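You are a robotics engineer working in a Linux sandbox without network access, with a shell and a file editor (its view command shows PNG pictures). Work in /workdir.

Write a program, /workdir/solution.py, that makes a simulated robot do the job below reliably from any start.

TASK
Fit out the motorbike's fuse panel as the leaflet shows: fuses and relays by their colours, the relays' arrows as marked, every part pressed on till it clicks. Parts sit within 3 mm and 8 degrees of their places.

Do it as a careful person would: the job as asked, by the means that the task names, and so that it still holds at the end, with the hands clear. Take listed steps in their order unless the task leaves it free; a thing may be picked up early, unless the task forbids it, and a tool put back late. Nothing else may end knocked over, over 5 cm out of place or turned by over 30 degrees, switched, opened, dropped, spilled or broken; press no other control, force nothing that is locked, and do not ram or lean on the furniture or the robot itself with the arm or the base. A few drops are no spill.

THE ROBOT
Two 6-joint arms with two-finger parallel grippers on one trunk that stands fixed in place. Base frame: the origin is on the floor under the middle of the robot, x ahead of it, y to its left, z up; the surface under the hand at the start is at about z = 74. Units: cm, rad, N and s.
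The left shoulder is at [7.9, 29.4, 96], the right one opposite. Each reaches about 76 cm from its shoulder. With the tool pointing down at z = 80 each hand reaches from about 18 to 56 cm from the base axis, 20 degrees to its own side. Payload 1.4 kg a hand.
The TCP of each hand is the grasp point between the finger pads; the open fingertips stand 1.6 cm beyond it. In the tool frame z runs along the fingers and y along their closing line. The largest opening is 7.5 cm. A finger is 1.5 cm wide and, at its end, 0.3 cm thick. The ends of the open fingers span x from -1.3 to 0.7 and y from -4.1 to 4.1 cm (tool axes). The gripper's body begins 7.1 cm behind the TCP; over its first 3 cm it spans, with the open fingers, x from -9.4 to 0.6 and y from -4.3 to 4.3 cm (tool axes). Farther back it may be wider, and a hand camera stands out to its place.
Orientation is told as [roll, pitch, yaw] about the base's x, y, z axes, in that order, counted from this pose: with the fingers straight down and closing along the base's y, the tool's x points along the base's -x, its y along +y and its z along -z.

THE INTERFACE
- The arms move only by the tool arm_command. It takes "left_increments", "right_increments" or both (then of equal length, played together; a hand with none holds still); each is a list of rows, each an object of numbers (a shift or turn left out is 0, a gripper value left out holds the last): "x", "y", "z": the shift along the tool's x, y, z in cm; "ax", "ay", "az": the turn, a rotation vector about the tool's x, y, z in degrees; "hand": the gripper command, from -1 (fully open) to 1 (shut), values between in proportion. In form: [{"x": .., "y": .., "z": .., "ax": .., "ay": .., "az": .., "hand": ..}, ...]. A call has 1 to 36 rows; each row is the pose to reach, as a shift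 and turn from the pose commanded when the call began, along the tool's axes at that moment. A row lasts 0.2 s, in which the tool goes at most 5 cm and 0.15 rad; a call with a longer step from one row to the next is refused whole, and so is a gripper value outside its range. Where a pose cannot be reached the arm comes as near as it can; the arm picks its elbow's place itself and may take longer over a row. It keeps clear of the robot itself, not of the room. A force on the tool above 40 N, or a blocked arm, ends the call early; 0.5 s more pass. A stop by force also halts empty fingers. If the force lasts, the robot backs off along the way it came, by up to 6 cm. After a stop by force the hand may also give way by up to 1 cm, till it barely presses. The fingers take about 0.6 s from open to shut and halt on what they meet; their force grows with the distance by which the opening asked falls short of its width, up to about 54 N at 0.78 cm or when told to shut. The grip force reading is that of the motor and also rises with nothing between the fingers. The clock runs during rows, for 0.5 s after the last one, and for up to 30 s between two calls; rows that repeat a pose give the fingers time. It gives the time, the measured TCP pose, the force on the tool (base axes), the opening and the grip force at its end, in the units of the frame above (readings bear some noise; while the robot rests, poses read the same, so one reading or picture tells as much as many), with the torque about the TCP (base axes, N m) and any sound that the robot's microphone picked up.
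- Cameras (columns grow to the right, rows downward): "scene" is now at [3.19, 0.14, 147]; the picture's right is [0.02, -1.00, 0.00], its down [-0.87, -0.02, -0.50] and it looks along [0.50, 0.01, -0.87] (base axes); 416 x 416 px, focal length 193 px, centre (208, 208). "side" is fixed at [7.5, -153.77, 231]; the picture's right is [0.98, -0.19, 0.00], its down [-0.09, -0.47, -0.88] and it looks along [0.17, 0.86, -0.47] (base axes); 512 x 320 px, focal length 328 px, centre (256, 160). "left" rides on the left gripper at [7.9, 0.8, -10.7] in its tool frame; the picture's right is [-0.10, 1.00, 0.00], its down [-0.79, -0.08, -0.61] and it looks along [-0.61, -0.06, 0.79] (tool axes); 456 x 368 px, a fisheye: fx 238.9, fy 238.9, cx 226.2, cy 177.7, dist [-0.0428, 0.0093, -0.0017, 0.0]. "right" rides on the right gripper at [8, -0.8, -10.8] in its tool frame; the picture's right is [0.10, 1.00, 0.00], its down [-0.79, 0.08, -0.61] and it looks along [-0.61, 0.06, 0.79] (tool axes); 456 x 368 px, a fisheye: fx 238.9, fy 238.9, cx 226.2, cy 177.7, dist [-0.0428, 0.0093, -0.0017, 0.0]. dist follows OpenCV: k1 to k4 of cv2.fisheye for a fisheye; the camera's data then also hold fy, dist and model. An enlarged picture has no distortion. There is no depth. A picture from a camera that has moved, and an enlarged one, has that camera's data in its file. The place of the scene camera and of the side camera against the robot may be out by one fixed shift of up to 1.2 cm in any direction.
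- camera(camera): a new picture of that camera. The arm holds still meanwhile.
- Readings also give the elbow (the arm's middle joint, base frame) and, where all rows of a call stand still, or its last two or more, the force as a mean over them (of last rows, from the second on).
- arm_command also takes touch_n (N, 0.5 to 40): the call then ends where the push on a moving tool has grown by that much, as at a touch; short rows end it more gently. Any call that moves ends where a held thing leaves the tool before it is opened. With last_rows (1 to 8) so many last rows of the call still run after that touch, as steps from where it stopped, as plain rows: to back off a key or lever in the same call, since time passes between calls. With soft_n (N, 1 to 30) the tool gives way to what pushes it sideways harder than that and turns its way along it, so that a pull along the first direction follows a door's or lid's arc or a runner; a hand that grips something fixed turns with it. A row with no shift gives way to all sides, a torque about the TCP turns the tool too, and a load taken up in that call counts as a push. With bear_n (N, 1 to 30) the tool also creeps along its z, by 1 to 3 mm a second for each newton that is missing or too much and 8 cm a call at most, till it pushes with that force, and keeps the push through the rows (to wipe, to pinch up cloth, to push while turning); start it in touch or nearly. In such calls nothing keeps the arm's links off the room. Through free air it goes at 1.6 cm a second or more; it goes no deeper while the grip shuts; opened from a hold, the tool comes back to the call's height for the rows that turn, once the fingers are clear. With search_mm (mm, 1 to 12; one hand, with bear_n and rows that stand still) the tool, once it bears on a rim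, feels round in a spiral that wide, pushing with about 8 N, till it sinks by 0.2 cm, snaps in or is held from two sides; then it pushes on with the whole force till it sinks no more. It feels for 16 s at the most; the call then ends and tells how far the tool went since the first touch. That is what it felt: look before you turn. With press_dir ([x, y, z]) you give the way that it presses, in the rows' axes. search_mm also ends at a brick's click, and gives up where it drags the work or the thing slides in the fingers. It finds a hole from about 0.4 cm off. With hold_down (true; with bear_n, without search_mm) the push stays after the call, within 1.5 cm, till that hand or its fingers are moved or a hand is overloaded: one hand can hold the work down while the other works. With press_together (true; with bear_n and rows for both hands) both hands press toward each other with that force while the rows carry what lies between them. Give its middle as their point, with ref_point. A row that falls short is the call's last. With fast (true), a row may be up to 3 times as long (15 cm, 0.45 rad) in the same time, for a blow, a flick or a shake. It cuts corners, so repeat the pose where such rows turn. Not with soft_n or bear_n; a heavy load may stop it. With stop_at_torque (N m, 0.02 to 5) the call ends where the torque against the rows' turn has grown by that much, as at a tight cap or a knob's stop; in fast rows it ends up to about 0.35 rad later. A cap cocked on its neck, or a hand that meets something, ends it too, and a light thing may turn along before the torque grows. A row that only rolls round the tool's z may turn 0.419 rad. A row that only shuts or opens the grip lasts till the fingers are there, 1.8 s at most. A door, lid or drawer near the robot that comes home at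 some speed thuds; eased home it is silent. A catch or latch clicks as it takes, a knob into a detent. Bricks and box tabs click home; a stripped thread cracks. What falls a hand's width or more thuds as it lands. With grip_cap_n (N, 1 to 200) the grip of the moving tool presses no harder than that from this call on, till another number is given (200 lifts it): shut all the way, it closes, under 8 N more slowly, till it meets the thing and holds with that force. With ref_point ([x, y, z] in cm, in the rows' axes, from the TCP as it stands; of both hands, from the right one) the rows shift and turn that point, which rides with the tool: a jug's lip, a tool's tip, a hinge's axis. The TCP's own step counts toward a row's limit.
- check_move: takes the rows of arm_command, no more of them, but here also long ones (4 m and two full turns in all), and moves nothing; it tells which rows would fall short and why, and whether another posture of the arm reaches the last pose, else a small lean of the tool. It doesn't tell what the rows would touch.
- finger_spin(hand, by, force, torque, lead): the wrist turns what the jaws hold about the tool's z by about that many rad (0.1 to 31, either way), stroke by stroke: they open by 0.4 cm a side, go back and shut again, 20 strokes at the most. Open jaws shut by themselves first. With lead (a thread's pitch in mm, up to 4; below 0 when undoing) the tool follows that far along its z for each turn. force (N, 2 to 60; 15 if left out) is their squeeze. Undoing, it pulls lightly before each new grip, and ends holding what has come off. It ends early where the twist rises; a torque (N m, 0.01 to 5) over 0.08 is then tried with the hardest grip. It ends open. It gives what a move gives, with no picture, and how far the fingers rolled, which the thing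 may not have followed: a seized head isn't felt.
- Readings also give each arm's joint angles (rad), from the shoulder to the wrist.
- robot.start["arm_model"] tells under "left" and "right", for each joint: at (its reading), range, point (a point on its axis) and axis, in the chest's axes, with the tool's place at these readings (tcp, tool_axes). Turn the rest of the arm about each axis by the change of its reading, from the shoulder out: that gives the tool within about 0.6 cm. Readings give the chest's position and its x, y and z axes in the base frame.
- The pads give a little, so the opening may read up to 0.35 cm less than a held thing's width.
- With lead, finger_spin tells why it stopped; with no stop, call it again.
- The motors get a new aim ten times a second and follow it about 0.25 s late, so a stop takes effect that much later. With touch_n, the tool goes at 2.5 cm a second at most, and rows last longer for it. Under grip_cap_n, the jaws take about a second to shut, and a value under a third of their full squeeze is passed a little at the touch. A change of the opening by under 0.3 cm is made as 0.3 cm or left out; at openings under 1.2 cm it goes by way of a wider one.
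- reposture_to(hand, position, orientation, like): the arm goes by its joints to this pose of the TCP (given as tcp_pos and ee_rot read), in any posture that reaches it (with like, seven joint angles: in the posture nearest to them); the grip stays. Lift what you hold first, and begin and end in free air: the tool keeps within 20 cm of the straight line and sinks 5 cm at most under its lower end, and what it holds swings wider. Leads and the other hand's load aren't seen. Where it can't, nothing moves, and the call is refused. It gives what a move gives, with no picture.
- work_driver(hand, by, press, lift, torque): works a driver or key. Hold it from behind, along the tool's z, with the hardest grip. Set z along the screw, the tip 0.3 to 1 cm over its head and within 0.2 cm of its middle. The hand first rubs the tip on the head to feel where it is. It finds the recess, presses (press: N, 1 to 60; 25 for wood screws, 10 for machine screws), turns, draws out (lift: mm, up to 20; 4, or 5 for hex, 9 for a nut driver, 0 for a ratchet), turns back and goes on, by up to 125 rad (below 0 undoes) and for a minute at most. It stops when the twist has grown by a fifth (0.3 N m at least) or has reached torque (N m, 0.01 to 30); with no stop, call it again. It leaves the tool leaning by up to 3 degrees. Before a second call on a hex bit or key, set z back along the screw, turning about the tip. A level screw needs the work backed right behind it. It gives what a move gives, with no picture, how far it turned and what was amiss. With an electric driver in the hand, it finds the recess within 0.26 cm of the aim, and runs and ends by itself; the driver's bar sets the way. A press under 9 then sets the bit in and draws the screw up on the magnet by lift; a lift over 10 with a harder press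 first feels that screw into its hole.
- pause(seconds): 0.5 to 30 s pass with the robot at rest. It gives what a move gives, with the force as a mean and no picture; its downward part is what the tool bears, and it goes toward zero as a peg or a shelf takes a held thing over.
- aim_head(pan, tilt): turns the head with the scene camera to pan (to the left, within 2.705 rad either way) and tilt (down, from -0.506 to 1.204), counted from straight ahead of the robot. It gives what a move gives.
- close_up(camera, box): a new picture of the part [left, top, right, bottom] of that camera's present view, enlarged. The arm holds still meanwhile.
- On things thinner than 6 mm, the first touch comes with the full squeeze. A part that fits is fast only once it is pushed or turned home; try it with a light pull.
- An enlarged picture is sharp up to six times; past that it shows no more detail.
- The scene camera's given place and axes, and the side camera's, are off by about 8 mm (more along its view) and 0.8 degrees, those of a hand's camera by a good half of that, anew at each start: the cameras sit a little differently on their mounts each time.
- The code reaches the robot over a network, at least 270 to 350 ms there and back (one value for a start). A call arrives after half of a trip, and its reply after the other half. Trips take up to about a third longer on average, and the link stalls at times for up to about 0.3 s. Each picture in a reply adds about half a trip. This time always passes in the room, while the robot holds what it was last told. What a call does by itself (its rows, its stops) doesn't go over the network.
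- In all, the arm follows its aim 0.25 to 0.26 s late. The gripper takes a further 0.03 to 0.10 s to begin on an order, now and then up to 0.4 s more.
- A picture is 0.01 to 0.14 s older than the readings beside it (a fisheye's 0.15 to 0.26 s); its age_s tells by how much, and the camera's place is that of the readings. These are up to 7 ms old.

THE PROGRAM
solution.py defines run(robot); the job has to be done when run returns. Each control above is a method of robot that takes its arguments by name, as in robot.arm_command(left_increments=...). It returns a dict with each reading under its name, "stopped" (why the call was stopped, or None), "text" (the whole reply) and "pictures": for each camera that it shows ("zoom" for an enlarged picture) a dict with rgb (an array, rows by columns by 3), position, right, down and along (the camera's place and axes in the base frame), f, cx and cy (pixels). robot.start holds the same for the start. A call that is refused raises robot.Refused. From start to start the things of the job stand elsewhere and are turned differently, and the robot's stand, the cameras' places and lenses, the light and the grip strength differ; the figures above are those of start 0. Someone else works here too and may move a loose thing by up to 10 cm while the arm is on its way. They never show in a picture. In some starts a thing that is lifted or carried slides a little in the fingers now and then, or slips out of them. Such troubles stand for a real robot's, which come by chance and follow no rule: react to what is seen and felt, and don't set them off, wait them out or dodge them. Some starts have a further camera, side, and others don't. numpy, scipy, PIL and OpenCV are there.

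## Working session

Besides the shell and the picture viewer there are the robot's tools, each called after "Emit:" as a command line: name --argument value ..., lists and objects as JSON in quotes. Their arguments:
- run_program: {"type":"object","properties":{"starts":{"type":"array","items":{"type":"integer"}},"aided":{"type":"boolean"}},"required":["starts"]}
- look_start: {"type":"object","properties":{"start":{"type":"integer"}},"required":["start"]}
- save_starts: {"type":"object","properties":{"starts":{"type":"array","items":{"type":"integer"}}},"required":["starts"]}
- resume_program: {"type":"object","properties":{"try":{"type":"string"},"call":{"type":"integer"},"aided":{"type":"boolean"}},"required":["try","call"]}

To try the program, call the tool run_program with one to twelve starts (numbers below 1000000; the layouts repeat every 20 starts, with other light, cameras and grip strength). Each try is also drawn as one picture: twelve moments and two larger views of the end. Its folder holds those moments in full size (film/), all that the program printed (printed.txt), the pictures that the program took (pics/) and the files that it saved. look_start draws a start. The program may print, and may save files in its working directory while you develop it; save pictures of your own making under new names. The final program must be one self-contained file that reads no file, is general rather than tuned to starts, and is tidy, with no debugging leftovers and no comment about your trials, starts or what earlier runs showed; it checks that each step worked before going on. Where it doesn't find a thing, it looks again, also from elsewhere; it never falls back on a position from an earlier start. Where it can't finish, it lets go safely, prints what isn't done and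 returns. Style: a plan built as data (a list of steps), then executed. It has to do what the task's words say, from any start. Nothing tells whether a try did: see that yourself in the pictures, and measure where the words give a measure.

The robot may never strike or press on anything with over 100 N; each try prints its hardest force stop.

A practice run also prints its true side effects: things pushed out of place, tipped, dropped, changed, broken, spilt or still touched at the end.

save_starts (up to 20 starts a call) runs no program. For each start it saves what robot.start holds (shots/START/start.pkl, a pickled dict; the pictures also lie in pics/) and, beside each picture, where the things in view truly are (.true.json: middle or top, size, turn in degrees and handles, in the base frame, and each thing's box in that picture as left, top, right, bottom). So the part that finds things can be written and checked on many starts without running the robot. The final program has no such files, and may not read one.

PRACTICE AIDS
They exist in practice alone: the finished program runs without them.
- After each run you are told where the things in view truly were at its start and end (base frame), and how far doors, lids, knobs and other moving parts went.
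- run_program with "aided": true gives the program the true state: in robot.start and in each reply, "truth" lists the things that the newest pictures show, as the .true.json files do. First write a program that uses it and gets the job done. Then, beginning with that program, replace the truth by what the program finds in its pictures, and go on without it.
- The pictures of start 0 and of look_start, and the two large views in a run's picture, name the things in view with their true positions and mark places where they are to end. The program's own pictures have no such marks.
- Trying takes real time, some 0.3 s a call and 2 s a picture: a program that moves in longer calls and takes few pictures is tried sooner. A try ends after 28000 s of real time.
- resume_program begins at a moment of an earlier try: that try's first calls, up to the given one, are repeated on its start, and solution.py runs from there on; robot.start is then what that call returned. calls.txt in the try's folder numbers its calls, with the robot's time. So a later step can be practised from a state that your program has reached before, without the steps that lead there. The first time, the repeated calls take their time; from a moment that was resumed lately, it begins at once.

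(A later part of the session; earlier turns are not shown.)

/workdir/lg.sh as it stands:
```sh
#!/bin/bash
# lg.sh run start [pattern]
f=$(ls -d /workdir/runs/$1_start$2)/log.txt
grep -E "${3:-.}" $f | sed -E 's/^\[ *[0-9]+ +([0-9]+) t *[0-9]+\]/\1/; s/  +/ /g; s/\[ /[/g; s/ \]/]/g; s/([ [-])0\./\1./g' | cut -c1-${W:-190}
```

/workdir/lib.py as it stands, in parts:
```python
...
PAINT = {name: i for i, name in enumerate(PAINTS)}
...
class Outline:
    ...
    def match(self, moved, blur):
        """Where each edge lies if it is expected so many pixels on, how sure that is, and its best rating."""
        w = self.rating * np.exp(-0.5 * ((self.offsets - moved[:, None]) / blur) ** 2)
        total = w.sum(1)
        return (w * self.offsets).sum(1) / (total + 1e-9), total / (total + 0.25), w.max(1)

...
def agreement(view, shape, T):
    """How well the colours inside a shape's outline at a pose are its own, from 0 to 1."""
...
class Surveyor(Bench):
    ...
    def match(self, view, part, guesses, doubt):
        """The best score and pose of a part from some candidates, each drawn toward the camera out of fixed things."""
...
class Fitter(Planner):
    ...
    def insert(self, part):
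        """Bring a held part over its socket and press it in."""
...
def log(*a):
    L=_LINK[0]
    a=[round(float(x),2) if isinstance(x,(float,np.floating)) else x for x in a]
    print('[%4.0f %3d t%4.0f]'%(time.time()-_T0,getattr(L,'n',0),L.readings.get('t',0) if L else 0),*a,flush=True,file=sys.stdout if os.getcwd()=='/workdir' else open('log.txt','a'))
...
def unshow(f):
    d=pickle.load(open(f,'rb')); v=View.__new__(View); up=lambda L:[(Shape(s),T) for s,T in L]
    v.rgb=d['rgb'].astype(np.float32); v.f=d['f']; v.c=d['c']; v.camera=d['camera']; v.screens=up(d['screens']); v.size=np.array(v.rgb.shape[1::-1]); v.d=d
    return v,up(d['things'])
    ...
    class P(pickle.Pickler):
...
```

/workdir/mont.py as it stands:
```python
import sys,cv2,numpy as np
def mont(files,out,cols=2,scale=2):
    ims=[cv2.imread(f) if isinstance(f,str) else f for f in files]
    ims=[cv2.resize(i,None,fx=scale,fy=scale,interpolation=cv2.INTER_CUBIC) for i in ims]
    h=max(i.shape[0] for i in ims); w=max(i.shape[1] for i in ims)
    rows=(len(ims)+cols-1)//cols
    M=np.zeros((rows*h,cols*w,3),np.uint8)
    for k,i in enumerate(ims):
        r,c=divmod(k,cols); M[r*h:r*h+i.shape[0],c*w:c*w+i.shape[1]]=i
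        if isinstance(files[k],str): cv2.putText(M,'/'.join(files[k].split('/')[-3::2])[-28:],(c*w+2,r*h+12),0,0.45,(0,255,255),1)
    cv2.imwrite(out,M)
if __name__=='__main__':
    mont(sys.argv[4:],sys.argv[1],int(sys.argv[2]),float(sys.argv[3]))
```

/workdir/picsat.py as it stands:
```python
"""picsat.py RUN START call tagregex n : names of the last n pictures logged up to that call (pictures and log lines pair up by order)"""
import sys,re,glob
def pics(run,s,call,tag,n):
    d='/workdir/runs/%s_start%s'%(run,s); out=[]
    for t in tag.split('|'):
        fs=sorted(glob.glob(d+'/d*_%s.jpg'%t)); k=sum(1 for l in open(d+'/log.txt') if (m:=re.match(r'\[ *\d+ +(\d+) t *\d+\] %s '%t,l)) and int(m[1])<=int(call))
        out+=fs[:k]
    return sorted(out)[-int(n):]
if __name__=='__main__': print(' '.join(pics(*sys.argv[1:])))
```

Emit:
run_program --starts '[72,73,88,60,61,63,65,66,67,69,71,74]'

```text
start 72: the program ran to its end; ended at 1720 s after 912 calls; force stops 0; side effects: none; picture: runs/045_start72/film.png
truly, at the start (base frame, cm): yellow blade fuse middle [41.9, 29.1, 74.3], turned 33.0 degrees; red blade fuse middle [43.7, 34.1, 74.3], turned -146.0 degrees; blue blade fuse middle [30.3, 16.1, 74.3], turned -67.0 degrees; green blade fuse middle [32.0, 2.1, 74.3], turned 99.0 degrees; white relay middle [52.6, 22.5, 77.4], turned -94.0 degrees; blue relay middle [49.2, 30.4, 75.4], turned -95.0 degrees; flasher can middle [67.1, 4.2, 75.5], turned -156.0 degrees; red ignition unit middle [44.4, -18.3, 75.2], turned -2.0 degrees; clear fuse lid middle [34.1, -13.8, 75.2], turned -177.0 degrees; orange blade fuse middle [36.5, 17.0, 76.3], turned -90.0 degrees; fuse stand middle [36.5, 17.0, 75.0], turned -90.0 degrees;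 relay stand middle [48.8, 22.8, 75.2], turned -94.0 degrees; flasher stand middle [51.0, -12.5, 75.2], turned -90.0 degrees; float chamber lid middle [58.7, 41.2, 77.2], turned -90.0 degrees; brass float middle [65.2, 36.5, 77.8], turned -90.0 degrees; black carburettor top middle [64.0, 46.5, 77.2], turned -90.0 degrees
truly, at the end (base frame, cm): yellow blade fuse middle [47.4, 6.1, 78.7], turned -90.0 degrees; red blade fuse middle [47.4, 10.9, 78.7], turned 90.0 degrees; blue blade fuse middle [47.4, 13.3, 78.7], turned 90.0 degrees; green blade fuse middle [47.4, 8.5, 78.7], turned -90.0 degrees; white relay middle [54.6, 12.5, 78.6], turned -89.0 degrees; blue relay middle [54.6, 5.9, 78.6], turned -90.0 degrees; flasher can middle [54.6, -0.9, 78.9], turned 90.0 degrees; red ignition unit middle [47.4, -0.9, 80.1], turned 90.0 degrees; clear fuse lid middle [47.4, 9.7, 78.8], turned 90.0 degrees; float chamber lid middle [58.7, 41.2, 77.2], turned -90.0 degrees

start 73: the program ran to its end; ended at 1791 s after 973 calls; force stops 0; side effects: none; picture: runs/045_start73/film.png
truly, at the start (base frame, cm): yellow blade fuse middle [39.6, 42.5, 74.3], turned 172.0 degrees; red blade fuse middle [39.0, 37.2, 74.3], turned 48.0 degrees; blue blade fuse middle [41.7, 21.4, 74.3], turned 144.0 degrees; green blade fuse middle [38.3, 10.3, 74.3], turned -171.0 degrees; white relay middle [48.8, 38.0, 75.4], turned 165.0 degrees; blue relay middle [48.3, 30.0, 77.4], turned 86.0 degrees; flasher can middle [57.3, -5.1, 75.5], turned -56.0 degrees; red ignition unit middle [46.1, -2.8, 76.4], turned -147.0 degrees; clear fuse lid middle [35.8, -4.3, 75.2], turned -78.0 degrees; flasher stand middle [48.7, -9.5, 75.2], turned -94.0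 degrees; orange blade fuse middle [36.5, 22.0, 76.3], turned -90.0 degrees; fuse stand middle [36.5, 22.0, 75.0], turned -90.0 degrees; relay stand middle [52.1, 29.8, 75.2], turned -94.0 degrees
truly, at the end (base frame, cm): yellow blade fuse middle [47.4, 11.1, 78.7], turned 90.0 degrees; red blade fuse middle [47.4, 15.9, 78.7], turned -90.0 degrees; blue blade fuse middle [47.4, 18.3, 78.7], turned 90.0 degrees; green blade fuse middle [47.4, 13.5, 78.7], turned -90.0 degrees; white relay middle [54.6, 17.5, 78.6], turned -90.0 degrees; blue relay middle [54.6, 10.9, 78.6], turned -90.0 degrees; flasher can middle [54.6, 4.1, 78.9], turned 90.0 degrees; red ignition unit middle [47.4, 4.1, 80.1], turned -90.0 degrees; clear fuse lid middle [47.4, 14.7, 78.8], turned -90.0 degrees; float chamber lid middle [58.7, 46.2, 77.2], turned -90.0 degrees; orange blade fuse middle [36.5, 22.0, 76.3], turned -90.0 degrees

start 88: the program ran to its end; ended at 2101 s after 1094 calls; force stops 0; side effects: none; picture: runs/045_start88/film.png
truly, at the start (base frame, cm): yellow blade fuse middle [45.5, 37.4, 74.3], turned -159.0 degrees; red blade fuse middle [39.3, 33.7, 74.3], turned -149.0 degrees; blue blade fuse middle [46.5, 16.4, 74.3], turned -108.0 degrees; green blade fuse middle [36.2, 16.1, 74.3], turned 51.0 degrees; white relay middle [51.8, 34.5, 75.4], turned 57.0 degrees; blue relay middle [51.2, 22.9, 76.1], turned 90.0 degrees; flasher can middle [67.4, -9.7, 75.5], turned 91.0 degrees; red ignition unit middle [35.7, 6.6, 75.2], turned 44.0 degrees; clear fuse lid middle [38.7, -5.8, 75.2], turned -133.0 degrees; orange blade fuse middle [41.5, 22.0, 76.3], turned -90.0 degrees; fuse stand middle [41.5, 22.0, 75.0], turned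 -90.0 degrees; relay stand middle [57.9, 27.7, 75.2], turned -88.0 degrees; flasher stand middle [56.0, -7.5, 75.2], turned -90.0 degrees; float chamber lid middle [63.7, 46.2, 77.2], turned -90.0 degrees
truly, at the end (base frame, cm): yellow blade fuse middle [52.4, 11.1, 78.8], turned -90.0 degrees; red blade fuse middle [52.4, 15.9, 78.7], turned -90.0 degrees; blue blade fuse middle [52.5, 18.3, 78.7], turned -90.0 degrees; green blade fuse middle [52.4, 13.5, 78.7], turned -90.0 degrees; white relay middle [59.6, 17.5, 78.6], turned -90.0 degrees; blue relay middle [59.6, 10.9, 78.6], turned -90.0 degrees; flasher can middle [59.6, 4.1, 78.9], turned -90.0 degrees; red ignition unit middle [52.4, 4.1, 80.1], turned -90.0 degrees; clear fuse lid middle [52.4, 14.7, 78.8], turned 90.0 degrees; orange blade fuse middle [41.5, 22.0, 76.3], turned -90.0 degrees

start 60: the program ran to its end; ended at 1591 s after 852 calls; force stops 1, the hardest at 40 N; side effects: none; picture: runs/045_start60/film.png
truly, at the start (base frame, cm): yellow blade fuse middle [31.0, 10.9, 74.3], turned 90.0 degrees; red blade fuse middle [30.7, 29.9, 74.3], turned -55.0 degrees; blue blade fuse middle [39.7, -4.4, 74.3], turned -1.0 degrees; green blade fuse middle [28.9, 3.0, 74.3], turned -67.0 degrees; white relay middle [46.9, 26.0, 75.4], turned -44.0 degrees; blue relay middle [41.2, 25.5, 75.4], turned 138.0 degrees; flasher can middle [61.2, 11.9, 75.5], turned -102.0 degrees; red ignition unit middle [31.6, -8.6, 75.2], turned -152.0 degrees; clear fuse lid middle [34.6, -19.5, 75.2], turned 49.0 degrees; orange blade fuse middle [36.5, 12.0, 76.3], turned -90.0 degrees; fuse stand middle [36.5, 12.0, 75.0], turned -90.0 degrees; relay stand middle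 [48.9, 19.6, 75.2], turned -108.0 degrees; flasher stand middle [51.0, -17.5, 75.2], turned -90.0 degrees; float chamber lid middle [58.7, 36.2, 77.2], turned -90.0 degrees; brass float middle [65.2, 31.5, 77.8], turned -90.0 degrees
truly, at the end (base frame, cm): yellow blade fuse middle [47.4, 1.1, 78.7], turned 90.0 degrees; red blade fuse middle [47.4, 5.9, 78.7], turned 90.0 degrees; blue blade fuse middle [47.4, 8.3, 78.7], turned 90.0 degrees; green blade fuse middle [47.4, 3.5, 78.7], turned 90.0 degrees; white relay middle [54.6, 7.5, 78.6], turned -89.0 degrees; blue relay middle [54.6, 0.9, 78.6], turned -90.0 degrees; flasher can middle [54.6, -5.9, 78.9], turned 90.0 degrees; red ignition unit middle [47.4, -5.9, 80.1], turned 90.0 degrees; clear fuse lid middle [47.4, 4.7, 78.8], turned 90.0 degrees

start 61: the program ran to its end; ended at 2191 s after 1143 calls; force stops 0; side effects: none; picture: runs/045_start61/film.png
truly, at the start (base frame, cm): yellow blade fuse middle [27.3, 40.6, 74.3], turned -26.0 degrees; red blade fuse middle [21.4, 28.6, 74.3], turned -8.0 degrees; blue blade fuse middle [32.6, 24.4, 74.6], turned 172.0 degrees; green blade fuse middle [28.3, 7.1, 74.3], turned 90.0 degrees; white relay middle [49.5, 34.0, 75.4], turned -70.0 degrees; blue relay middle [42.0, 38.5, 75.4], turned 25.0 degrees; flasher can middle [51.8, -3.3, 75.5], turned -108.0 degrees; red ignition unit middle [24.4, -4.6, 75.2], turned 99.0 degrees; clear fuse lid middle [22.6, 8.9, 75.2], turned -73.0 degrees; orange blade fuse middle [26.5, 27.0, 76.3], turned -90.0 degrees; fuse stand middle [26.5, 27.0, 75.0], turned -90.0 degrees; flasher stand middle [36.1, -4.3, 75.2], turned -88.0 degrees; relay stand middle [40.8, 33.7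, 75.2], turned -88.0 degrees; float chamber lid middle [48.7, 51.2, 77.2], turned -90.0 degrees; brass float middle [55.2, 46.5, 77.8], turned -90.0 degrees; carburettor parts board middle [55.5, 51.5, 77.0], turned -90.0 degrees
truly, at the end (base frame, cm): yellow blade fuse middle [37.4, 16.1, 78.7], turned -90.0 degrees; red blade fuse middle [37.4, 20.9, 78.7], turned 90.0 degrees; blue blade fuse middle [37.4, 23.3, 78.7], turned 90.0 degrees; green blade fuse middle [37.4, 18.5, 78.7], turned -90.0 degrees; white relay middle [44.6, 22.5, 78.6], turned -91.0 degrees; blue relay middle [44.6, 15.9, 78.6], turned -90.0 degrees; flasher can middle [44.6, 9.1, 78.9], turned 90.0 degrees; red ignition unit middle [37.4, 9.1, 80.1], turned 90.0 degrees; clear fuse lid middle [37.4, 19.7, 78.8], turned -90.0 degrees; float chamber lid middle [48.7, 51.2, 77.2], turned -90.0 degrees; black carburettor top middle [54.0, 56.5, 77.2], turned -90.0 degrees; relay stand middle [40.8, 33.7, 75.2], turned -88.0 degrees; orange blade fuse middle [26.5, 27.0, 76.3], turned -90.0 degrees; fuse stand middle [26.5, 27.0, 75.0], turned -90.0 degrees; brass float middle [55.2, 46.5, 77.8], turned -90.0 degrees; carburettor parts board middle [55.5, 51.5, 77.0], turned -90.0 degrees

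start 63: the program ran to its end; ended at 1635 s after 877 calls; force stops 0; side effects: none; picture: runs/045_start63/film.png
truly, at the start (base frame, cm): yellow blade fuse middle [37.3, 39.3, 74.3], turned 106.0 degrees; red blade fuse middle [28.7, 38.5, 74.3], turned -104.0 degrees; blue blade fuse middle [26.5, 27.6, 74.3], turned 59.0 degrees; green blade fuse middle [36.6, 14.2, 74.3], turned 159.0 degrees; white relay middle [56.4, 27.1, 75.4], turned 43.0 degrees; blue relay middle [42.9, 35.9, 75.4], turned 164.0 degrees; flasher can middle [23.6, 5.4, 75.5], turned 75.0 degrees; red ignition unit middle [32.4, 4.7, 75.2], turned -111.0 degrees; clear fuse lid middle [31.3, -7.4, 75.2], turned 55.0 degrees; orange blade fuse middle [31.5, 22.0, 76.3], turned -90.0 degrees; fuse stand middle [31.5, 22.0, 75.0], turned -90.0 degrees; relay stand middle [42.7, 31.0, 75.2], turned -101.0 degrees; flasher stand middle [46.0, -7.5, 75.2], turned -90.0 degrees; float chamber lid middle [53.7, 46.2, 77.2], turned -90.0 degrees; brass float middle [60.2, 41.5, 77.8], turned -90.0 degrees; carburettor parts board middle [60.5, 46.5, 77.0], turned -90.0 degrees
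truly, at the end (base frame, cm): yellow blade fuse middle [42.4, 11.1, 78.7], turned -90.0 degrees; red blade fuse middle [42.4, 15.9, 78.7], turned -90.0 degrees; blue blade fuse middle [42.4, 18.3, 78.7], turned 90.0 degrees; green blade fuse middle [42.4, 13.5, 78.7], turned 90.0 degrees; white relay middle [49.6, 17.5, 78.6], turned -90.0 degrees; blue relay middle [49.6, 10.9, 78.6], turned -90.0 degrees; flasher can middle [49.6, 4.1, 78.9], turned -90.0 degrees; red ignition unit middle [42.4, 4.1, 80.1], turned 90.0 degrees; clear fuse lid middle [42.4, 14.7, 78.8], turned 90.0 degrees; float chamber lid middle [53.7, 46.2, 77.2], turned -90.0 degrees; relay stand middle [42.7, 31.0, 75.2], turned -101.0 degrees; black carburettor top middle [59.0, 51.5, 77.2], turned -90.0 degrees; orange blade fuse middle [31.5, 22.0, 76.3], turned -90.0 degrees; fuse stand middle [31.5, 22.0, 75.0], turned -90.0 degrees; brass float middle [60.2, 41.5, 77.8], turned -90.0 degrees

start 65: the program ran to its end; ended at 631 s after 312 calls; force stops 0; side effects: w relay white is still touched; picture: runs/045_start65/film.png
truly, at the start (base frame, cm): yellow blade fuse middle [33.1, 23.8, 74.3], turned 80.0 degrees; red blade fuse middle [39.4, 29.7, 74.3], turned -170.0 degrees; blue blade fuse middle [31.2, 7.5, 74.3], turned -59.0 degrees; green blade fuse middle [30.0, 14.8, 74.3], turned 175.0 degrees; white relay middle [57.6, 12.2, 76.2], turned 90.0 degrees; blue relay middle [42.5, 21.5, 75.4], turned 36.0 degrees; flasher can middle [58.7, -15.3, 75.5], turned 3.0 degrees; red ignition unit middle [39.8, -11.2, 75.2], turned -117.0 degrees; clear fuse lid middle [35.3, -3.1, 75.2], turned -15.0 degrees; orange blade fuse middle [36.5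, 12.0, 76.3], turned -90.0 degrees; fuse stand middle [36.5, 12.0, 75.0], turned -90.0 degrees; relay stand middle [51.1, 17.3, 75.2], turned -89.0 degrees; flasher stand middle [50.6, -19.5, 75.2], turned -85.0 degrees; float chamber lid middle [58.7, 36.2, 77.2], turned -90.0 degrees; brass float middle [65.2, 31.5, 77.8], turned -90.0 degrees
truly, at the end (base frame, cm): yellow blade fuse middle [33.1, 23.8, 74.3], turned 80.0 degrees; red blade fuse middle [39.4, 29.7, 74.3], turned -170.0 degrees; blue blade fuse middle [31.2, 7.5, 74.3], turned -59.0 degrees; green blade fuse middle [30.0, 14.8, 74.3], turned 175.0 degrees; white relay middle [37.1, 11.2, 90.9], turned 39.0 degrees; blue relay middle [54.6, 0.9, 78.6], turned -90.0 degrees; red ignition unit middle [39.8, -11.2, 75.2], turned -117.0 degrees; clear fuse lid middle [35.3, -3.1, 75.2], turned -15.0 degrees; orange blade fuse middle [36.5, 12.0, 76.3], turned -90.0 degrees; fuse stand middle [36.5, 12.0, 75.0], turned -90.0 degrees; relay stand middle [51.1, 17.3, 75.2], turned -89.0 degrees; flasher stand middle [50.6, -19.5, 75.2], turned -85.0 degrees; float chamber lid middle [58.7, 36.2, 77.2], turned -90.0 degrees; brass float middle [65.2, 31.5, 77.8], turned -90.0 degrees; fuse panel leaflet middle [78.5, 1.3, 87.3], turned -81.0 degrees; carburettor parts board middle [65.5, 36.5, 77.0], turned -90.0 degrees
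FAILED fit the white relay there is no room to lay the white relay down

start 66: the program ran to its end; ended at 1746 s after 905 calls; force stops 0; side effects: none; picture: runs/045_start66/film.png
truly, at the start (base frame, cm): yellow blade fuse middle [35.9, 16.5, 74.3], turned -73.0 degrees; red blade fuse middle [35.4, 5.6, 74.3], turned 104.0 degrees; blue blade fuse middle [46.0, 6.8, 74.3], turned -35.0 degrees; green blade fuse middle [47.2, 0.0, 74.9], turned 146.0 degrees; white relay middle [56.2, 18.6, 75.4], turned -177.0 degrees; blue relay middle [52.7, 8.7, 75.8], turned 93.0 degrees; flasher can middle [42.4, -3.9, 75.5], turned 123.0 degrees; red ignition unit middle [65.9, -20.9, 75.2], turned 14.0 degrees; clear fuse lid middle [41.6, -23.2, 75.2], turned -32.0 degrees; orange blade fuse middle [41.5, 7.0, 76.3], turned -90.0 degrees; fuse stand middle [41.5, 7.0, 75.0], turned -90.0 degrees; relay stand middle [56.4, 14.1, 75.2], turned -89.0 degrees; flasher stand middle [56.2, -24.7, 75.2], turned -87.0 degrees; float chamber lid middle [63.7, 31.2, 77.2], turned -90.0 degrees; brass float middle [70.2, 26.5, 77.8], turned -90.0 degrees; carburettor parts board middle [70.5, 31.5, 77.0], turned -90.0 degrees
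truly, at the end (base frame, cm): yellow blade fuse middle [52.4, -3.9, 78.7], turned 90.0 degrees; red blade fuse middle [52.4, 0.9, 78.7], turned -90.0 degrees; blue blade fuse middle [52.4, 3.3, 78.7], turned 90.0 degrees; green blade fuse middle [52.4, -1.5, 78.7], turned -90.0 degrees; white relay middle [59.6, 2.4, 78.6], turned -90.0 degrees; blue relay middle [59.6, -4.1, 78.6], turned -89.0 degrees; flasher can middle [59.6, -10.9, 78.9], turned -91.0 degrees; red ignition unit middle [52.4, -10.9, 80.1], turned 90.0 degrees; clear fuse lid middle [52.4, -0.3, 78.8], turned 90.0 degrees

start 67: the program ran to its end; ended at 1642 s after 888 calls; force stops 0; side effects: none; picture: runs/045_start67/film.png
truly, at the start (base frame, cm): yellow blade fuse middle [32.2, 32.2, 74.3], turned -69.0 degrees; red blade fuse middle [25.9, 25.6, 74.3], turned -148.0 degrees; blue blade fuse middle [26.4, 21.0, 74.3], turned 15.0 degrees; green blade fuse middle [27.7, 3.5, 74.3], turned 45.0 degrees; white relay middle [53.3, 24.7, 75.4], turned 61.0 degrees; blue relay middle [42.2, 32.3, 75.4], turned 5.0 degrees; flasher can middle [29.5, -14.4, 75.5], turned 109.0 degrees; red ignition unit middle [39.7, -8.1, 76.5], turned -179.0 degrees; clear fuse lid middle [30.0, -5.3, 75.2], turned -37.0 degrees; orange blade fuse middle [31.5, 17.0, 76.3], turned -90.0 degrees; fuse stand middle [31.5, 17.0, 75.0], turned -90.0 degrees; relay stand middle [44.3, 22.4, 75.2], turned -92.0 degrees; flasher stand middle [46.0, -12.6, 75.2], turned -89.0 degrees; float chamber lid middle [53.7, 41.2, 77.2], turned -90.0 degrees; brass float middle [60.2, 36.5, 77.8], turned -90.0 degrees; black carburettor top middle [59.0, 46.5, 77.2], turned -90.0 degrees
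truly, at the end (base frame, cm): yellow blade fuse middle [42.4, 6.1, 78.7], turned 90.0 degrees; red blade fuse middle [42.4, 10.9, 78.7], turned 90.0 degrees; blue blade fuse middle [42.4, 13.3, 78.7], turned 90.0 degrees; green blade fuse middle [42.4, 8.5, 78.7], turned 90.0 degrees; white relay middle [49.6, 12.5, 78.6], turned -90.0 degrees; blue relay middle [49.6, 5.9, 78.6], turned -89.0 degrees; flasher can middle [49.6, -0.9, 78.9], turned -90.0 degrees; red ignition unit middle [42.4, -0.9, 80.1], turned 90.0 degrees; clear fuse lid middle [42.4, 9.7, 78.8], turned -90.0 degrees; float chamber lid middle [53.7, 41.2, 77.2], turned -90.0 degrees; black carburettor top middle [59.0, 46.5, 77.2], turned -90.0 degrees

start 69: the program ran to its end; ended at 1600 s after 874 calls; force stops 0; side effects: none; picture: runs/045_start69/film.png
truly, at the start (base frame, cm): yellow blade fuse middle [40.2, 37.9, 74.3], turned -70.0 degrees; red blade fuse middle [41.2, 27.9, 74.3], turned 86.0 degrees; blue blade fuse middle [32.0, 23.9, 74.3], turned 10.0 degrees; green blade fuse middle [40.5, 18.6, 74.3], turned 18.0 degrees; white relay middle [57.3, 32.0, 75.4], turned 30.0 degrees; blue relay middle [50.0, 37.1, 75.4], turned 122.0 degrees; flasher can middle [30.3, -4.9, 75.5], turned -77.0 degrees; red ignition unit middle [44.1, -2.3, 76.7], turned -170.0 degrees; clear fuse lid middle [36.6, 8.2, 75.2], turned -161.0 degrees; orange blade fuse middle [36.5, 22.0, 76.3], turned -90.0 degrees; fuse stand middle [36.5, 22.0, 75.0], turned -90.0 degrees; flasher stand middle [51.0, -7.6, 75.2], turned -89.0 degrees; relay stand middle [51.9, 26.9, 75.2], turned -91.0 degrees; float chamber lid middle [58.7, 46.2, 77.2], turned -90.0 degrees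; brass float middle [65.2, 41.5, 77.8], turned -90.0 degrees
truly, at the end (base frame, cm): yellow blade fuse middle [47.4, 11.1, 78.7], turned 90.0 degrees; red blade fuse middle [47.4, 15.9, 78.8], turned 90.0 degrees; blue blade fuse middle [47.4, 18.3, 78.8], turned 90.0 degrees; green blade fuse middle [47.4, 13.5, 78.7], turned 90.0 degrees; white relay middle [54.6, 17.5, 78.6], turned -90.0 degrees; blue relay middle [54.6, 10.9, 78.6], turned -90.0 degrees; flasher can middle [54.6, 4.1, 78.9], turned 90.0 degrees; red ignition unit middle [47.4, 4.1, 80.1], turned -89.0 degrees; clear fuse lid middle [47.4, 14.7, 78.8], turned 90.0 degrees; float chamber lid middle [58.7, 46.2, 77.2], turned -90.0 degrees; orange blade fuse middle [36.5, 22.0, 76.3], turned -90.0 degrees; fuse stand middle [36.5, 22.0, 75.0], turned -90.0 degrees

start 71: the program ran to its end; ended at 1946 s after 978 calls; force stops 0; side effects: none; picture: runs/045_start71/film.png
truly, at the start (base frame, cm): yellow blade fuse middle [41.1, 28.3, 74.3], turned -26.0 degrees; red blade fuse middle [42.4, 16.3, 74.7], turned -180.0 degrees; blue blade fuse middle [41.6, -4.6, 74.3], turned -160.0 degrees; green blade fuse middle [40.2, 2.9, 74.3], turned -49.0 degrees; white relay middle [61.4, 29.5, 75.4], turned -18.0 degrees; blue relay middle [46.5, 31.2, 75.4], turned 150.0 degrees; flasher can middle [64.5, 2.7, 75.5], turned 5.0 degrees; red ignition unit middle [40.9, -14.0, 75.2], turned -72.0 degrees; clear fuse lid middle [32.6, -3.5, 75.2], turned 92.0 degrees; orange blade fuse middle [36.5, 17.0, 76.3], turned -90.0 degrees; fuse stand middle [36.5, 17.0, 75.0], turned -90.0 degrees; relay stand middle [51.0, 23.5, 75.2], turned -90.0 degrees; flasher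 stand middle [51.1, -12.2, 75.2], turned -98.0 degrees
truly, at the end (base frame, cm): yellow blade fuse middle [47.4, 6.1, 78.7], turned -90.0 degrees; red blade fuse middle [47.4, 10.9, 78.7], turned -90.0 degrees; blue blade fuse middle [47.4, 13.3, 78.7], turned 90.0 degrees; green blade fuse middle [47.4, 8.5, 78.7], turned 90.0 degrees; white relay middle [54.6, 12.5, 78.6], turned -90.0 degrees; blue relay middle [54.6, 5.9, 78.6], turned -90.0 degrees; flasher can middle [54.6, -0.9, 78.9], turned -90.0 degrees; red ignition unit middle [47.4, -0.9, 80.1], turned -90.0 degrees; clear fuse lid middle [47.4, 9.7, 78.8], turned 90.0 degrees; float chamber lid middle [58.7, 41.2, 77.2], turned -90.0 degrees

start 74: the program ran to its end; ended at 1659 s after 900 calls; force stops 0; side effects: none; picture: runs/045_start74/film.png
truly, at the start (base frame, cm): yellow blade fuse middle [36.4, 29.1, 74.3], turned -118.0 degrees; red blade fuse middle [41.7, 19.6, 74.3], turned -166.0 degrees; blue blade fuse middle [30.9, 20.4, 74.3], turned -155.0 degrees; green blade fuse middle [30.9, -0.3, 74.3], turned 123.0 degrees; white relay middle [62.0, 27.2, 75.4], turned 159.0 degrees; blue relay middle [46.5, 31.4, 75.4], turned 21.0 degrees; flasher can middle [32.6, 5.0, 75.5], turned -7.0 degrees; red ignition unit middle [47.4, -8.6, 76.7], turned 102.0 degrees; clear fuse lid middle [36.8, -7.5, 75.2], turned -93.0 degrees; orange blade fuse middle [36.5, 17.0, 76.3], turned -90.0 degrees; fuse stand middle [36.5, 17.0, 75.0], turned -90.0 degrees; relay stand middle [49.9, 25.9, 75.2], turned -97.0 degrees; flasher stand middle [54.0, -13.9, 75.2], turned -88.0 degrees; float chamber lid middle [58.7, 41.2, 77.2], turned -90.0 degrees
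truly, at the end (base frame, cm): yellow blade fuse middle [47.4, 6.1, 78.7], turned 90.0 degrees; red blade fuse middle [47.4, 10.9, 78.7], turned 90.0 degrees; blue blade fuse middle [47.4, 13.3, 78.7], turned -90.0 degrees; green blade fuse middle [47.4, 8.5, 78.7], turned 90.0 degrees; white relay middle [54.6, 12.5, 78.6], turned -90.0 degrees; blue relay middle [54.6, 5.9, 78.6], turned -90.0 degrees; flasher can middle [54.6, -0.9, 78.9], turned -90.0 degrees; red ignition unit middle [47.4, -0.9, 80.1], turned 90.0 degrees; clear fuse lid middle [47.4, 9.7, 78.8], turned -90.0 degrees; float chamber lid middle [58.7, 41.2, 77.2], turned -90.0 degrees
```

```bash
cd /workdir; W=250 ./lg.sh 045 65 | awk '$1>=150' | grep -vE "press \[|arrow" | head -120
```

```text
150 track blue relay .76 1082 [.01 .01 .12 .13 .42 .43]
152 tips .69 1147 [.01 -.01 .02 .09 -.34 -.02]
153 track blue relay .71 1139 [-.03 -.02 -.03 .14 1.09 -.12]
160 settled [. -.01 -.01 .17 -.13 -.11] [-1.7 -.8 1.4]
161 shut right 2.72 2.8 [-.2 -1.3 .8]
164 track blue relay .74 1406 [.27 -.01 -.17 .14 -1.09 .47]
165 chain blue relay 3.61 [('right', [1.0, .0, .0], [.0, -1.0, .0], [1.1, .0, 1.5]), ('left', [.0, -.3, -.9], [-1.0, .0, .0], [-.0, -.7, 2.4])] [1.2]
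167 track blue relay .75 1352 [.02 . -.04 -.02 .49 -.16]
170 tips .82 1201 [.19 .03 -.3 .1 .62 -.3]
171 track blue relay .64 1018 [-.12 -.12 .01 -.39 -2.46 -.48]
173 tips .82 1194 [-.02 .05 -.01 .01 .19 .17]
174 track blue relay .63 1204 [.1 -.08 .03 -.68 -1.58 -.26]
177 tips .77 1190 [.08 .02 . -.09 .22 .03]
178 track blue relay .59 1235 [-.1 -.06 .14 -1.08 .78 -.44]
184 settled [.04 -.02 . .03 .08 -.22] [.1 1.8 .8]
185 shut left 2.75 2.8 [-1.4 .7 .7]
188 track blue relay .58 1174 [-.09 -.1 -.04 .77 1.35 -.19]
193 track blue relay .58 1153 [-.04 -.02 .03 -.08 .63 -.11]
196 socket left .79 3090 [.06 .13 .01] [-.79 .35 .17]
196 track blue relay .68 708 [-.01 -.02 -.03 -.57 -.02 -.05]
197 socket right .65 3845 [-.04 .01 -.04] [-. .03 -.09]
197 track blue relay .73 658 [-. .01 .28 -.55 .1 -.19]
197 gauge [-.32 -.26 3.02] True
197 TROUBLE the blue relay has slid in the left hand 
199 track blue relay .56 1169 [-.01 .03 -.04 1.42 .25 .36]
203 track blue relay .55 1199 [-.01 -.13 .05 -2.18 .2 .08]
206 socket left .8 3117 [.02 .06 .05] [-.81 .38 -.02]
206 track blue relay .63 713 [-.01 -.02 -.03 -.65 . -.1]
207 socket right .69 4142 [.01 .02 -.04] [-.03 .02 -.02]
207 track blue relay .67 589 [-. .14 .11 1.89 .16 .19]
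207 gauge [-.18 -.15 2.98] True
213 socket left .78 3221 [.09 .14 .02] [-.77 .34 .11]
213 track blue relay .68 644 [-.01 -.04 -.12 -.63 -.01 -.05]
214 socket right .66 3897 [-.01 .05 -.02] [-.08 -.06 .01]
214 track blue relay .71 621 [.02 .06 .18 1.4 -.4 .55]
214 gauge [-.07 . 1.52] True
218 checkpoint hover blue relay
231 TEXT arm_command heard: snap
233 eased [.07 .2 -.09 .4 2.28 -.07] [-.77 -.19 2.11] snap
237 socket left .8 3000 [-.1 -.02 -.02] [-.49 .52 -.11]
237 check blue relay .64 583 [-.06 -.01 -.07 -2.12 -2. -.07] True
237 SEATED blue relay
237 checkpoint blue relay
237 ===== fit the white relay
240 leaflet 82.83 [18.15 . . . . 9.2] -.5
243 identify white relay .73 [-.93 .37 -.07]
244 stand relay stand .87 [.27 .02 .01 .01 .01 -.11]
247 identify white relay .63 [-.93 .37 -.06]
247 confirm white relay [.67 .67] [6.68 11.84 2.09] [-.93 .37 -.07]
247 chain white relay 6.77 [('left', [.3, 1.0, .0], [.0, .0, 1.0], [-.9, .0, .9]), ('right', [.0, -1.0, -.2], [-1.0, .0, .0], [-.0, -1.5, 1.6]), ('left', [.3, .0, -1.0], [.0, 1.0, .0], [-.1, .0, 2.0])] [1.2, 1.2]
250 look white relay .74 1171 .7 [6.78 11.99 1.98] [.19 .1 -.04 .68 .18 .14]
256 look white relay .59 1354 .6 [7.01 12.15 2.07] [.22 -.11 -.15 .45 -.15 .47]
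264 settled [.02 -.18 .22 .75 .14 -.09] [-2.4 1.1 .8]
265 shut left 3.94 4.13 [5.2 -1.5 2.1]
267 slid? .09 .12 1386 1785
267 track white relay .09 1386 [-.12 .25 -.03 .34 .7 2.06]
267 TROUBLE the white relay is not made out in the left hand 
268 TEXT arm_command left hand out of reach, approached as far as the arm can: row 2 (row 2: the arm can't take that pose from this posture; short by .7 cm and .0 rad)
269 slid? .09 .28 1320 1237
269 track white relay .28 1237 [-2.49 -4.92 -.26 -.63 2.25 -63.24]
269 chain white relay inf [] []
269 chain white relay inf [] []
269 TROUBLE there is no room to lay the white relay down 
270 slid? .29 .34 1359 1143
270 track white relay .29 1359 [.11 -.17 -.04 -.27 .38 -1.24]
270 chain white relay inf [] []
270 chain white relay inf [] []
270 TROUBLE there is no room to lay the white relay down 
271 slid? .34 .31 1396 1288
271 track white relay .34 1396 [.33 -.32 .03 -.37 .29 1.08]
271 chain white relay inf [] []
271 chain white relay inf [] []
271 TROUBLE there is no room to lay the white relay down 
272 slid? .35 .34 1213 1332
272 track white relay .35 1213 [.06 -.12 .01 -.5 .16 .35]
272 chain white relay 5.9 [('left', [-.7, .7, .0], [.0, .0, 1.0], [-4.2, 4.3, 1.3]), ('right', [1.0, .0, .2], [.0, 1.0, .0], [-.5, .0, .5]), ('left', [.0, -.1, -1.0], [-1.0, .0, .0], [-.0, -.4, 2.1])] [1.7, 1.2]
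274 slid? .3 .25 1244 1123
274 track white relay .3 1244 [.05 -.18 .01 -.58 .06 -.61]
277 tips .73 1080 [.16 -.12 -.06 .64 .61 -.49]
278 slid? .23 .24 1241 1660
278 track white relay .23 1241 [-.34 .02 .03 2.01 -.17 -.91]
280 tips .7 1172 [-.04 .09 -. .31 .03 -.05]
281 slid? .21 .18 1324 1529
281 track white relay .21 1324 [-.03 .05 -. 2.11 -.08 -.19]
284 tips .66 1193 [.01 . .01 -.1 .21 .15]
285 slid? .22 .24 1325 1601
285 track white relay .22 1325 [.01 .01 -. 2.32 -.26 -1.2]
290 settled [.02 .01 -.03 .01 .18 .2] [-.1 -1. 1.8]
295 settled [.07 -.02 -.02 .11 .19 .08] [.1 -1.5 1.1]
298 settled [.05 -.03 -.01 -.01 .23 -.44] [2.1 -.6 .4]
300 shut right 3.6 2.8 [1.5 1.2 -.2]
300 TROUBLE the right hand missed the white relay 
304 slid? .32 .29 1330 389
304 track white relay .32 1330 [-.01 -.21 .01 -.56 -.31 -1.85]
304 chain white relay 6.29 [('left', [-.8, .6, .0], [.0, -.1, 1.0], [-4.4, 4.4, 1.4]), ('right', [1.0, .0, .1], [.0, 1.0, .0], [-.4, .0, .4]), ('left', [.0, .0, -1.0], [-1.0, .0, .0], [-.0, -.5, 2.0])] [2.2, 1.2]
304 TROUBLE there is no room to lay the white relay down 
307 slid? .33 .12 1296 377
307 track white relay .33 1296 [.02 .01 -. -.19 -.03 -.34]
307 chain white relay 6.44 [('left', [-.8, .6, .0], [.0, -.1, 1.0], [-4.4, 4.4, 1.4]), ('right', [1.0, .0, .1], [.0, 1.0, .0], [-.5, .0, .2]), ('left', [.0, -.1, -1.0], [-1.0, .0, .0], [-.0, -.5, 2.1])] [2.2, 1.2]
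307 TROUBLE there is no room to lay the white relay down 
308 slid? .33 .13 1297 343
308 track white relay .33 1297 [.01 -.05 . -.19 -.06 -.88]
308 chain white relay inf [] []
308 chain white relay inf [] []
308 TROUBLE there is no room to lay the white relay down 
309 slid? .32 .1 1372 378
309 track white relay .32 1372 [. -.19 .01 -.21 -.16 -1.69]
309 chain white relay 6.88 [('left', [-.8, .6, .0], [.0, -.1, 1.0], [-4.6, 4.4, 1.4]), ('right', [1.0, .0, .1], [.0, 1.0, .0], [-.5, .0, .3]), ('left', [.0, -.1, -1.0], [-1.0, .0, .0], [-.0, -.5, 2.2])] [2.7, 1.2]
309 TROUBLE there is no room to lay the white relay down 
310 slid? .33 .2 1396 402
310 track white relay .33 1396 [.01 -.19 .02 -.18 -.19 -1.37]
310 chain white relay inf [] []
310 chain white relay inf [] []
310 TROUBLE there is no room to lay the white relay down 
311 slid? .34 .28 1366 230
311 track white relay .34 1366 [. -.1 . -.24 -. -.31]
311 chain white relay 5.69 [('left', [-.8, .6, .0], [.0, -.1, 1.0], [-4.8, 4.5, 1.5]), ('right', [1.0, .0, .2], [.0, 1.0, .0], [-.5, .0, .5]), ('left', [.0, -.1, -1.0], [-1.0, .0, .0], [-.0, -.6, 2.0])] [1.6, 1.2]
311 TROUBLE there is no room to lay the white relay down 
311 FAILED fit the white relay there is no room to lay the white relay down
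312 slid? .33 .27 1360 250
```

```bash
cd /workdir && for s in 72 73 88 60 61 63 66 67 69 71 74; do echo "== $s"; W=130 ./lg.sh 045 $s "TROUBLE|STOPPED|FAILED|TEXT|resting|awkward" | grep -vE "heard: snap|camera taken" ; done
```

```text
== 72
268 awkward left 1.97 .36 [9. -60.22 .45 .33 1.15 .07] 37.76
268 awkward right 4.93 .18 [7. -98.58 .54 -.14 7.48 -.54] 48.32
== 73
125 TROUBLE the blue relay has slid in the left hand 
796 TROUBLE the left hand missed the blue fuse 
808 awkward left 1.12 .33 [2. 104.64 .69 .38 -.67 -1.01] 13.78
808 awkward right 5.59 .19 [5. 27.12 .78 .06 1.5 .64] 27.67
825 resting blue fuse [3.6] [.12 -.99 . -13.78 -1.7 .48] .18
== 88
118 resting blue relay [6.86 6.81] [-.06 -1. . -13.24 -5.01 1.78] .35
153 resting blue relay [5.83] [.24 -.97 . -12.92 -5.58 1.43] .0
404 STOPPED stopped in row 1 (right hand): the held thing left the tool; the commanded pose is now the measured one
404 TROUBLE the right arm was stopped: stopped in row 1 (right hand): the held thing left the tool; the commanded pose is now the 
517 STOPPED stopped in row 6 (right hand): the held thing left the tool; the commanded pose is now the measured one
517 TROUBLE the right arm was stopped: stopped in row 6 (right hand): the held thing left the tool; the commanded pose is now the 
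523 TROUBLE the ignition unit is not where it was seen 
724 TROUBLE the yellow fuse did not find its socket 
== 60
673 STOPPED stopped in row 2 (right hand): the force on the tool passed its limit at 40 N (the readings are from after the stop); 
815 TROUBLE the lid did not find its socket 
== 61
619 awkward left 1.41 .28 [3. -107.09 .92 .54 -1.81 2.68] 18.07
619 awkward right 23.05 -.85 [3. -100.49 1.06 .12 -.39 -.47] 11.35
633 resting red fuse [5.16] [.09 1. . -13.32 -9.77 .52] .22
740 TROUBLE the right hand does not get away 
745 TROUBLE the red fuse is not held as it should be 
809 TROUBLE the red fuse has slid in the right hand 
811 resting red fuse [2.75] [-. . 1. -13.93 -10. .65] .0
937 awkward left .95 .29 [3. -103.25 .83 .38 .18 .12] 9.88
937 awkward right 2.66 .26 [2. 103.46 .97 .01 10.25 -2.48] 13.94
952 resting blue fuse [5.82] [-.49 .87 . -14.3 -8.29 .52] .22
1054 awkward left 2.72 .4 [1. -23.11 .61 -.24 12.56 -3.04] 23.62
1054 awkward right 3.54 .38 [1. -31.28 .6 -.08 10.31 -13.62] 31.21
1071 TROUBLE the lid has slid in the left hand 
== 63
308 TROUBLE the right arm cannot reach its aim 
312 TROUBLE the right arm cannot reach its aim 
== 66
== 67
745 resting blue fuse [4.78] [.38 .92 . -14.4 -2.34 .47] .17
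== 69
231 TROUBLE the white relay has slid in the right hand 
== 71
345 awkward left 1.87 .43 [4. 125.71 .53 .2 -4.62 -.15] 39.14
345 awkward right 2.44 .35 [6. 85.8 .63 -.24 10.48 -.41] 31.05
390 TROUBLE the flasher can has slid in the right hand 
829 resting blue fuse [3.32] [.28 -.96 . -12.86 -2.19 .36] .06
== 74
```

```bash
cd /workdir && python3 mont.py /tmp/m.png 4 0.75 $(ls runs/045_start65/d*_examine.jpg | tail -1) $(python3 picsat.py 045 65 278 "confirm|look|track" 11) && echo ok
```

```text
ok
```

View /tmp/m.png

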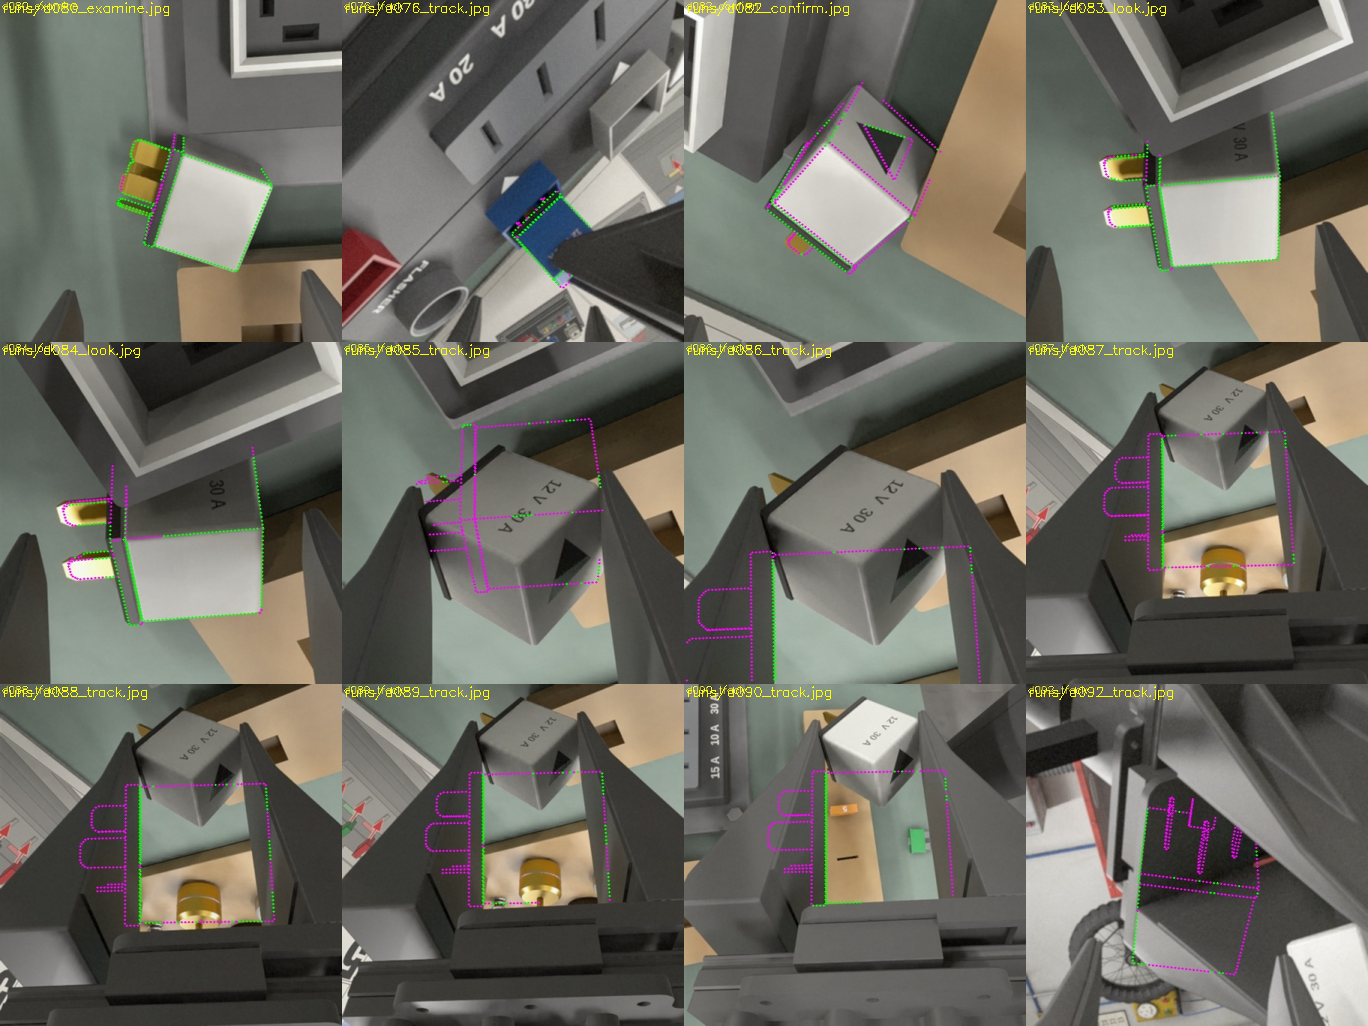

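```bash
cd /workdir && cat > /tmp/a.py <<'E'
import sys; sys.path.insert(0,'/workdir')
from lib import *
import glob,re
from multiprocessing import Pool
names=list(PAINT)
def one(a):
    f,l=a
    v,th=unshow(f); sh,T=th[0]
    m=re.search(r'\] track (.*?) ([\d.]+) (\d+) ',l)
    own=norm(v.camera[:3,3]-(8,0,-10.8))<2
    return f,m[1],float(m[2]),int(m[3]),agreement(v,sh,T),own
A=[]
for d in sorted(glob.glob('runs/045_start*')):
    if not os.path.isdir(d): continue
    L=[l for l in open(d+'/log.txt') if re.match(r'\[.*?\] track ',l)]
    F=sorted(glob.glob(d+'/d*_track.pkl'))
    assert len(L)==len(F); A+=zip(F,L)
with Pool(2) as P: o=P.map(one,A)
for own in (True,False):
  for k in ('relay','fuse','can','unit','lid'):
    a=np.array([(r[2],r[4]) for r in o if k in r[1] and r[5]==own and not('start65' in r[0] and 'white' in r[1])])
    print(own,k,len(a),'score',np.percentile(a[:,0],[0,2,10,50]),'agree',np.percentile(a[:,1],[0,2,10,50]))
for r in o:
    if r[2]<.42 or r[4]<.4: print(r[0][9:],r[1:4],round(r[4],2),r[5])
E
python3 /tmp/a.py; grep -h "slid?" runs/04[45]_start*/log.txt runs/039_start*/log.txt | awk '{n=NF; if ($(n-2)>$(n-3)+0.06) print $(n-3),$(n-2),$(n-1),$n}' | tr '\n' ';'
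```

```text
True relay 209 score [0.44 0.51 0.56 0.67] agree [0.61 0.64 0.71 0.91]
True fuse 310 score [0.4  0.45 0.62 0.72] agree [0.53 0.64 0.7  0.9 ]
True can 87 score [0.5  0.63 0.67 0.81] agree [0.74 0.78 0.83 0.99]
True unit 62 score [0.67 0.71 0.74 0.82] agree [0.84 0.85 0.88 0.97]
True lid 60 score [0.41 0.44 0.5  0.6 ] agree [0.97 0.99 0.99 1.  ]
False relay 203 score [0.5  0.55 0.6  0.69] agree [0.7  0.78 0.86 0.93]
False fuse 261 score [0.32 0.51 0.64 0.77] agree [0.34 0.64 0.85 0.95]
False can 74 score [0.42 0.57 0.7  0.8 ] agree [0.85 0.88 0.9  0.98]
False unit 46 score [0.64 0.67 0.72 0.84] agree [0.56 0.65 0.77 0.96]
False lid 14 score [0.53 0.54 0.56 0.7 ] agree [1. 1. 1. 1.]
start60/d258_track.pkl ('lid', 0.41, 740) 1.0 True
start61/d320_track.pkl ('blue fuse', 0.4, 111) 0.69 True
start65/d085_track.pkl ('white relay', 0.09, 1386) 0.37 True
start65/d086_track.pkl ('white relay', 0.28, 1237) 0.58 True
start65/d087_track.pkl ('white relay', 0.29, 1359) 0.58 True
start65/d088_track.pkl ('white relay', 0.34, 1396) 0.56 True
start65/d089_track.pkl ('white relay', 0.35, 1213) 0.55 True
start65/d090_track.pkl ('white relay', 0.3, 1244) 0.5 True
start65/d092_track.pkl ('white relay', 0.23, 1241) 0.54 False
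start65/d094_track.pkl ('white relay', 0.21, 1324) 0.54 False
start65/d096_track.pkl ('white relay', 0.22, 1325) 0.55 False
start65/d097_track.pkl ('white relay', 0.32, 1330) 0.51 True
start65/d098_track.pkl ('white relay', 0.33, 1296) 0.54 True
start65/d099_track.pkl ('white relay', 0.33, 1297) 0.53 True
start65/d100_track.pkl ('white relay', 0.32, 1372) 0.53 True
start65/d101_track.pkl ('white relay', 0.33, 1396) 0.52 True
start65/d102_track.pkl ('white relay', 0.34, 1366) 0.51 True
start65/d103_track.pkl ('white relay', 0.33, 1360) 0.52 True
start69/d176_track.pkl ('green fuse', 0.47, 416) 0.34 False
start69/d180_track.pkl ('green fuse', 0.32, 340) 0.37 False
start71/d286_track.pkl ('blue fuse', 0.37, 180) 0.72 False
start72/d186_track.pkl ('green fuse', 0.54, 761) 0.39 False
0.49 0.58 1472 1485;0.4 0.73 375 308;0.41 0.52 515 515;0.49 0.66 328 522;0.37 0.49 352 538;0.49 0.58 460 605;0.5 0.58 963 974;0.48 0.55 357 512;0.29 0.39 241 256;0.49 0.57 744 642;0.39 0.51 427 382;0.39 0.51 533 532;0.07 0.41 380 401;0.27 0.46 341 118;0.4 0.56 115 187;0.44 0.67 783 694;0.07 0.6 850 320;0.43 0.5 1215 1150;0.44 0.65 256 252;0.37 0.59 320 198;0.09 0.28 1320 1237;0.47 0.54 1225 1246;0.08 0.37 281 180;0.4 0.83 738 559;0.47 0.56 1585 1607;0.43 0.76 984 1108;0.39 0.48 737 717;0.43 0.63 776 647;0.5 0.57 1285 976;0.48 0.59 341 278;0.49 0.64 93 87;0.46 0.57 38 39;0.19 0.75 140 90;0.16 0.7 574 716;0.49 0.72 519 517;
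```

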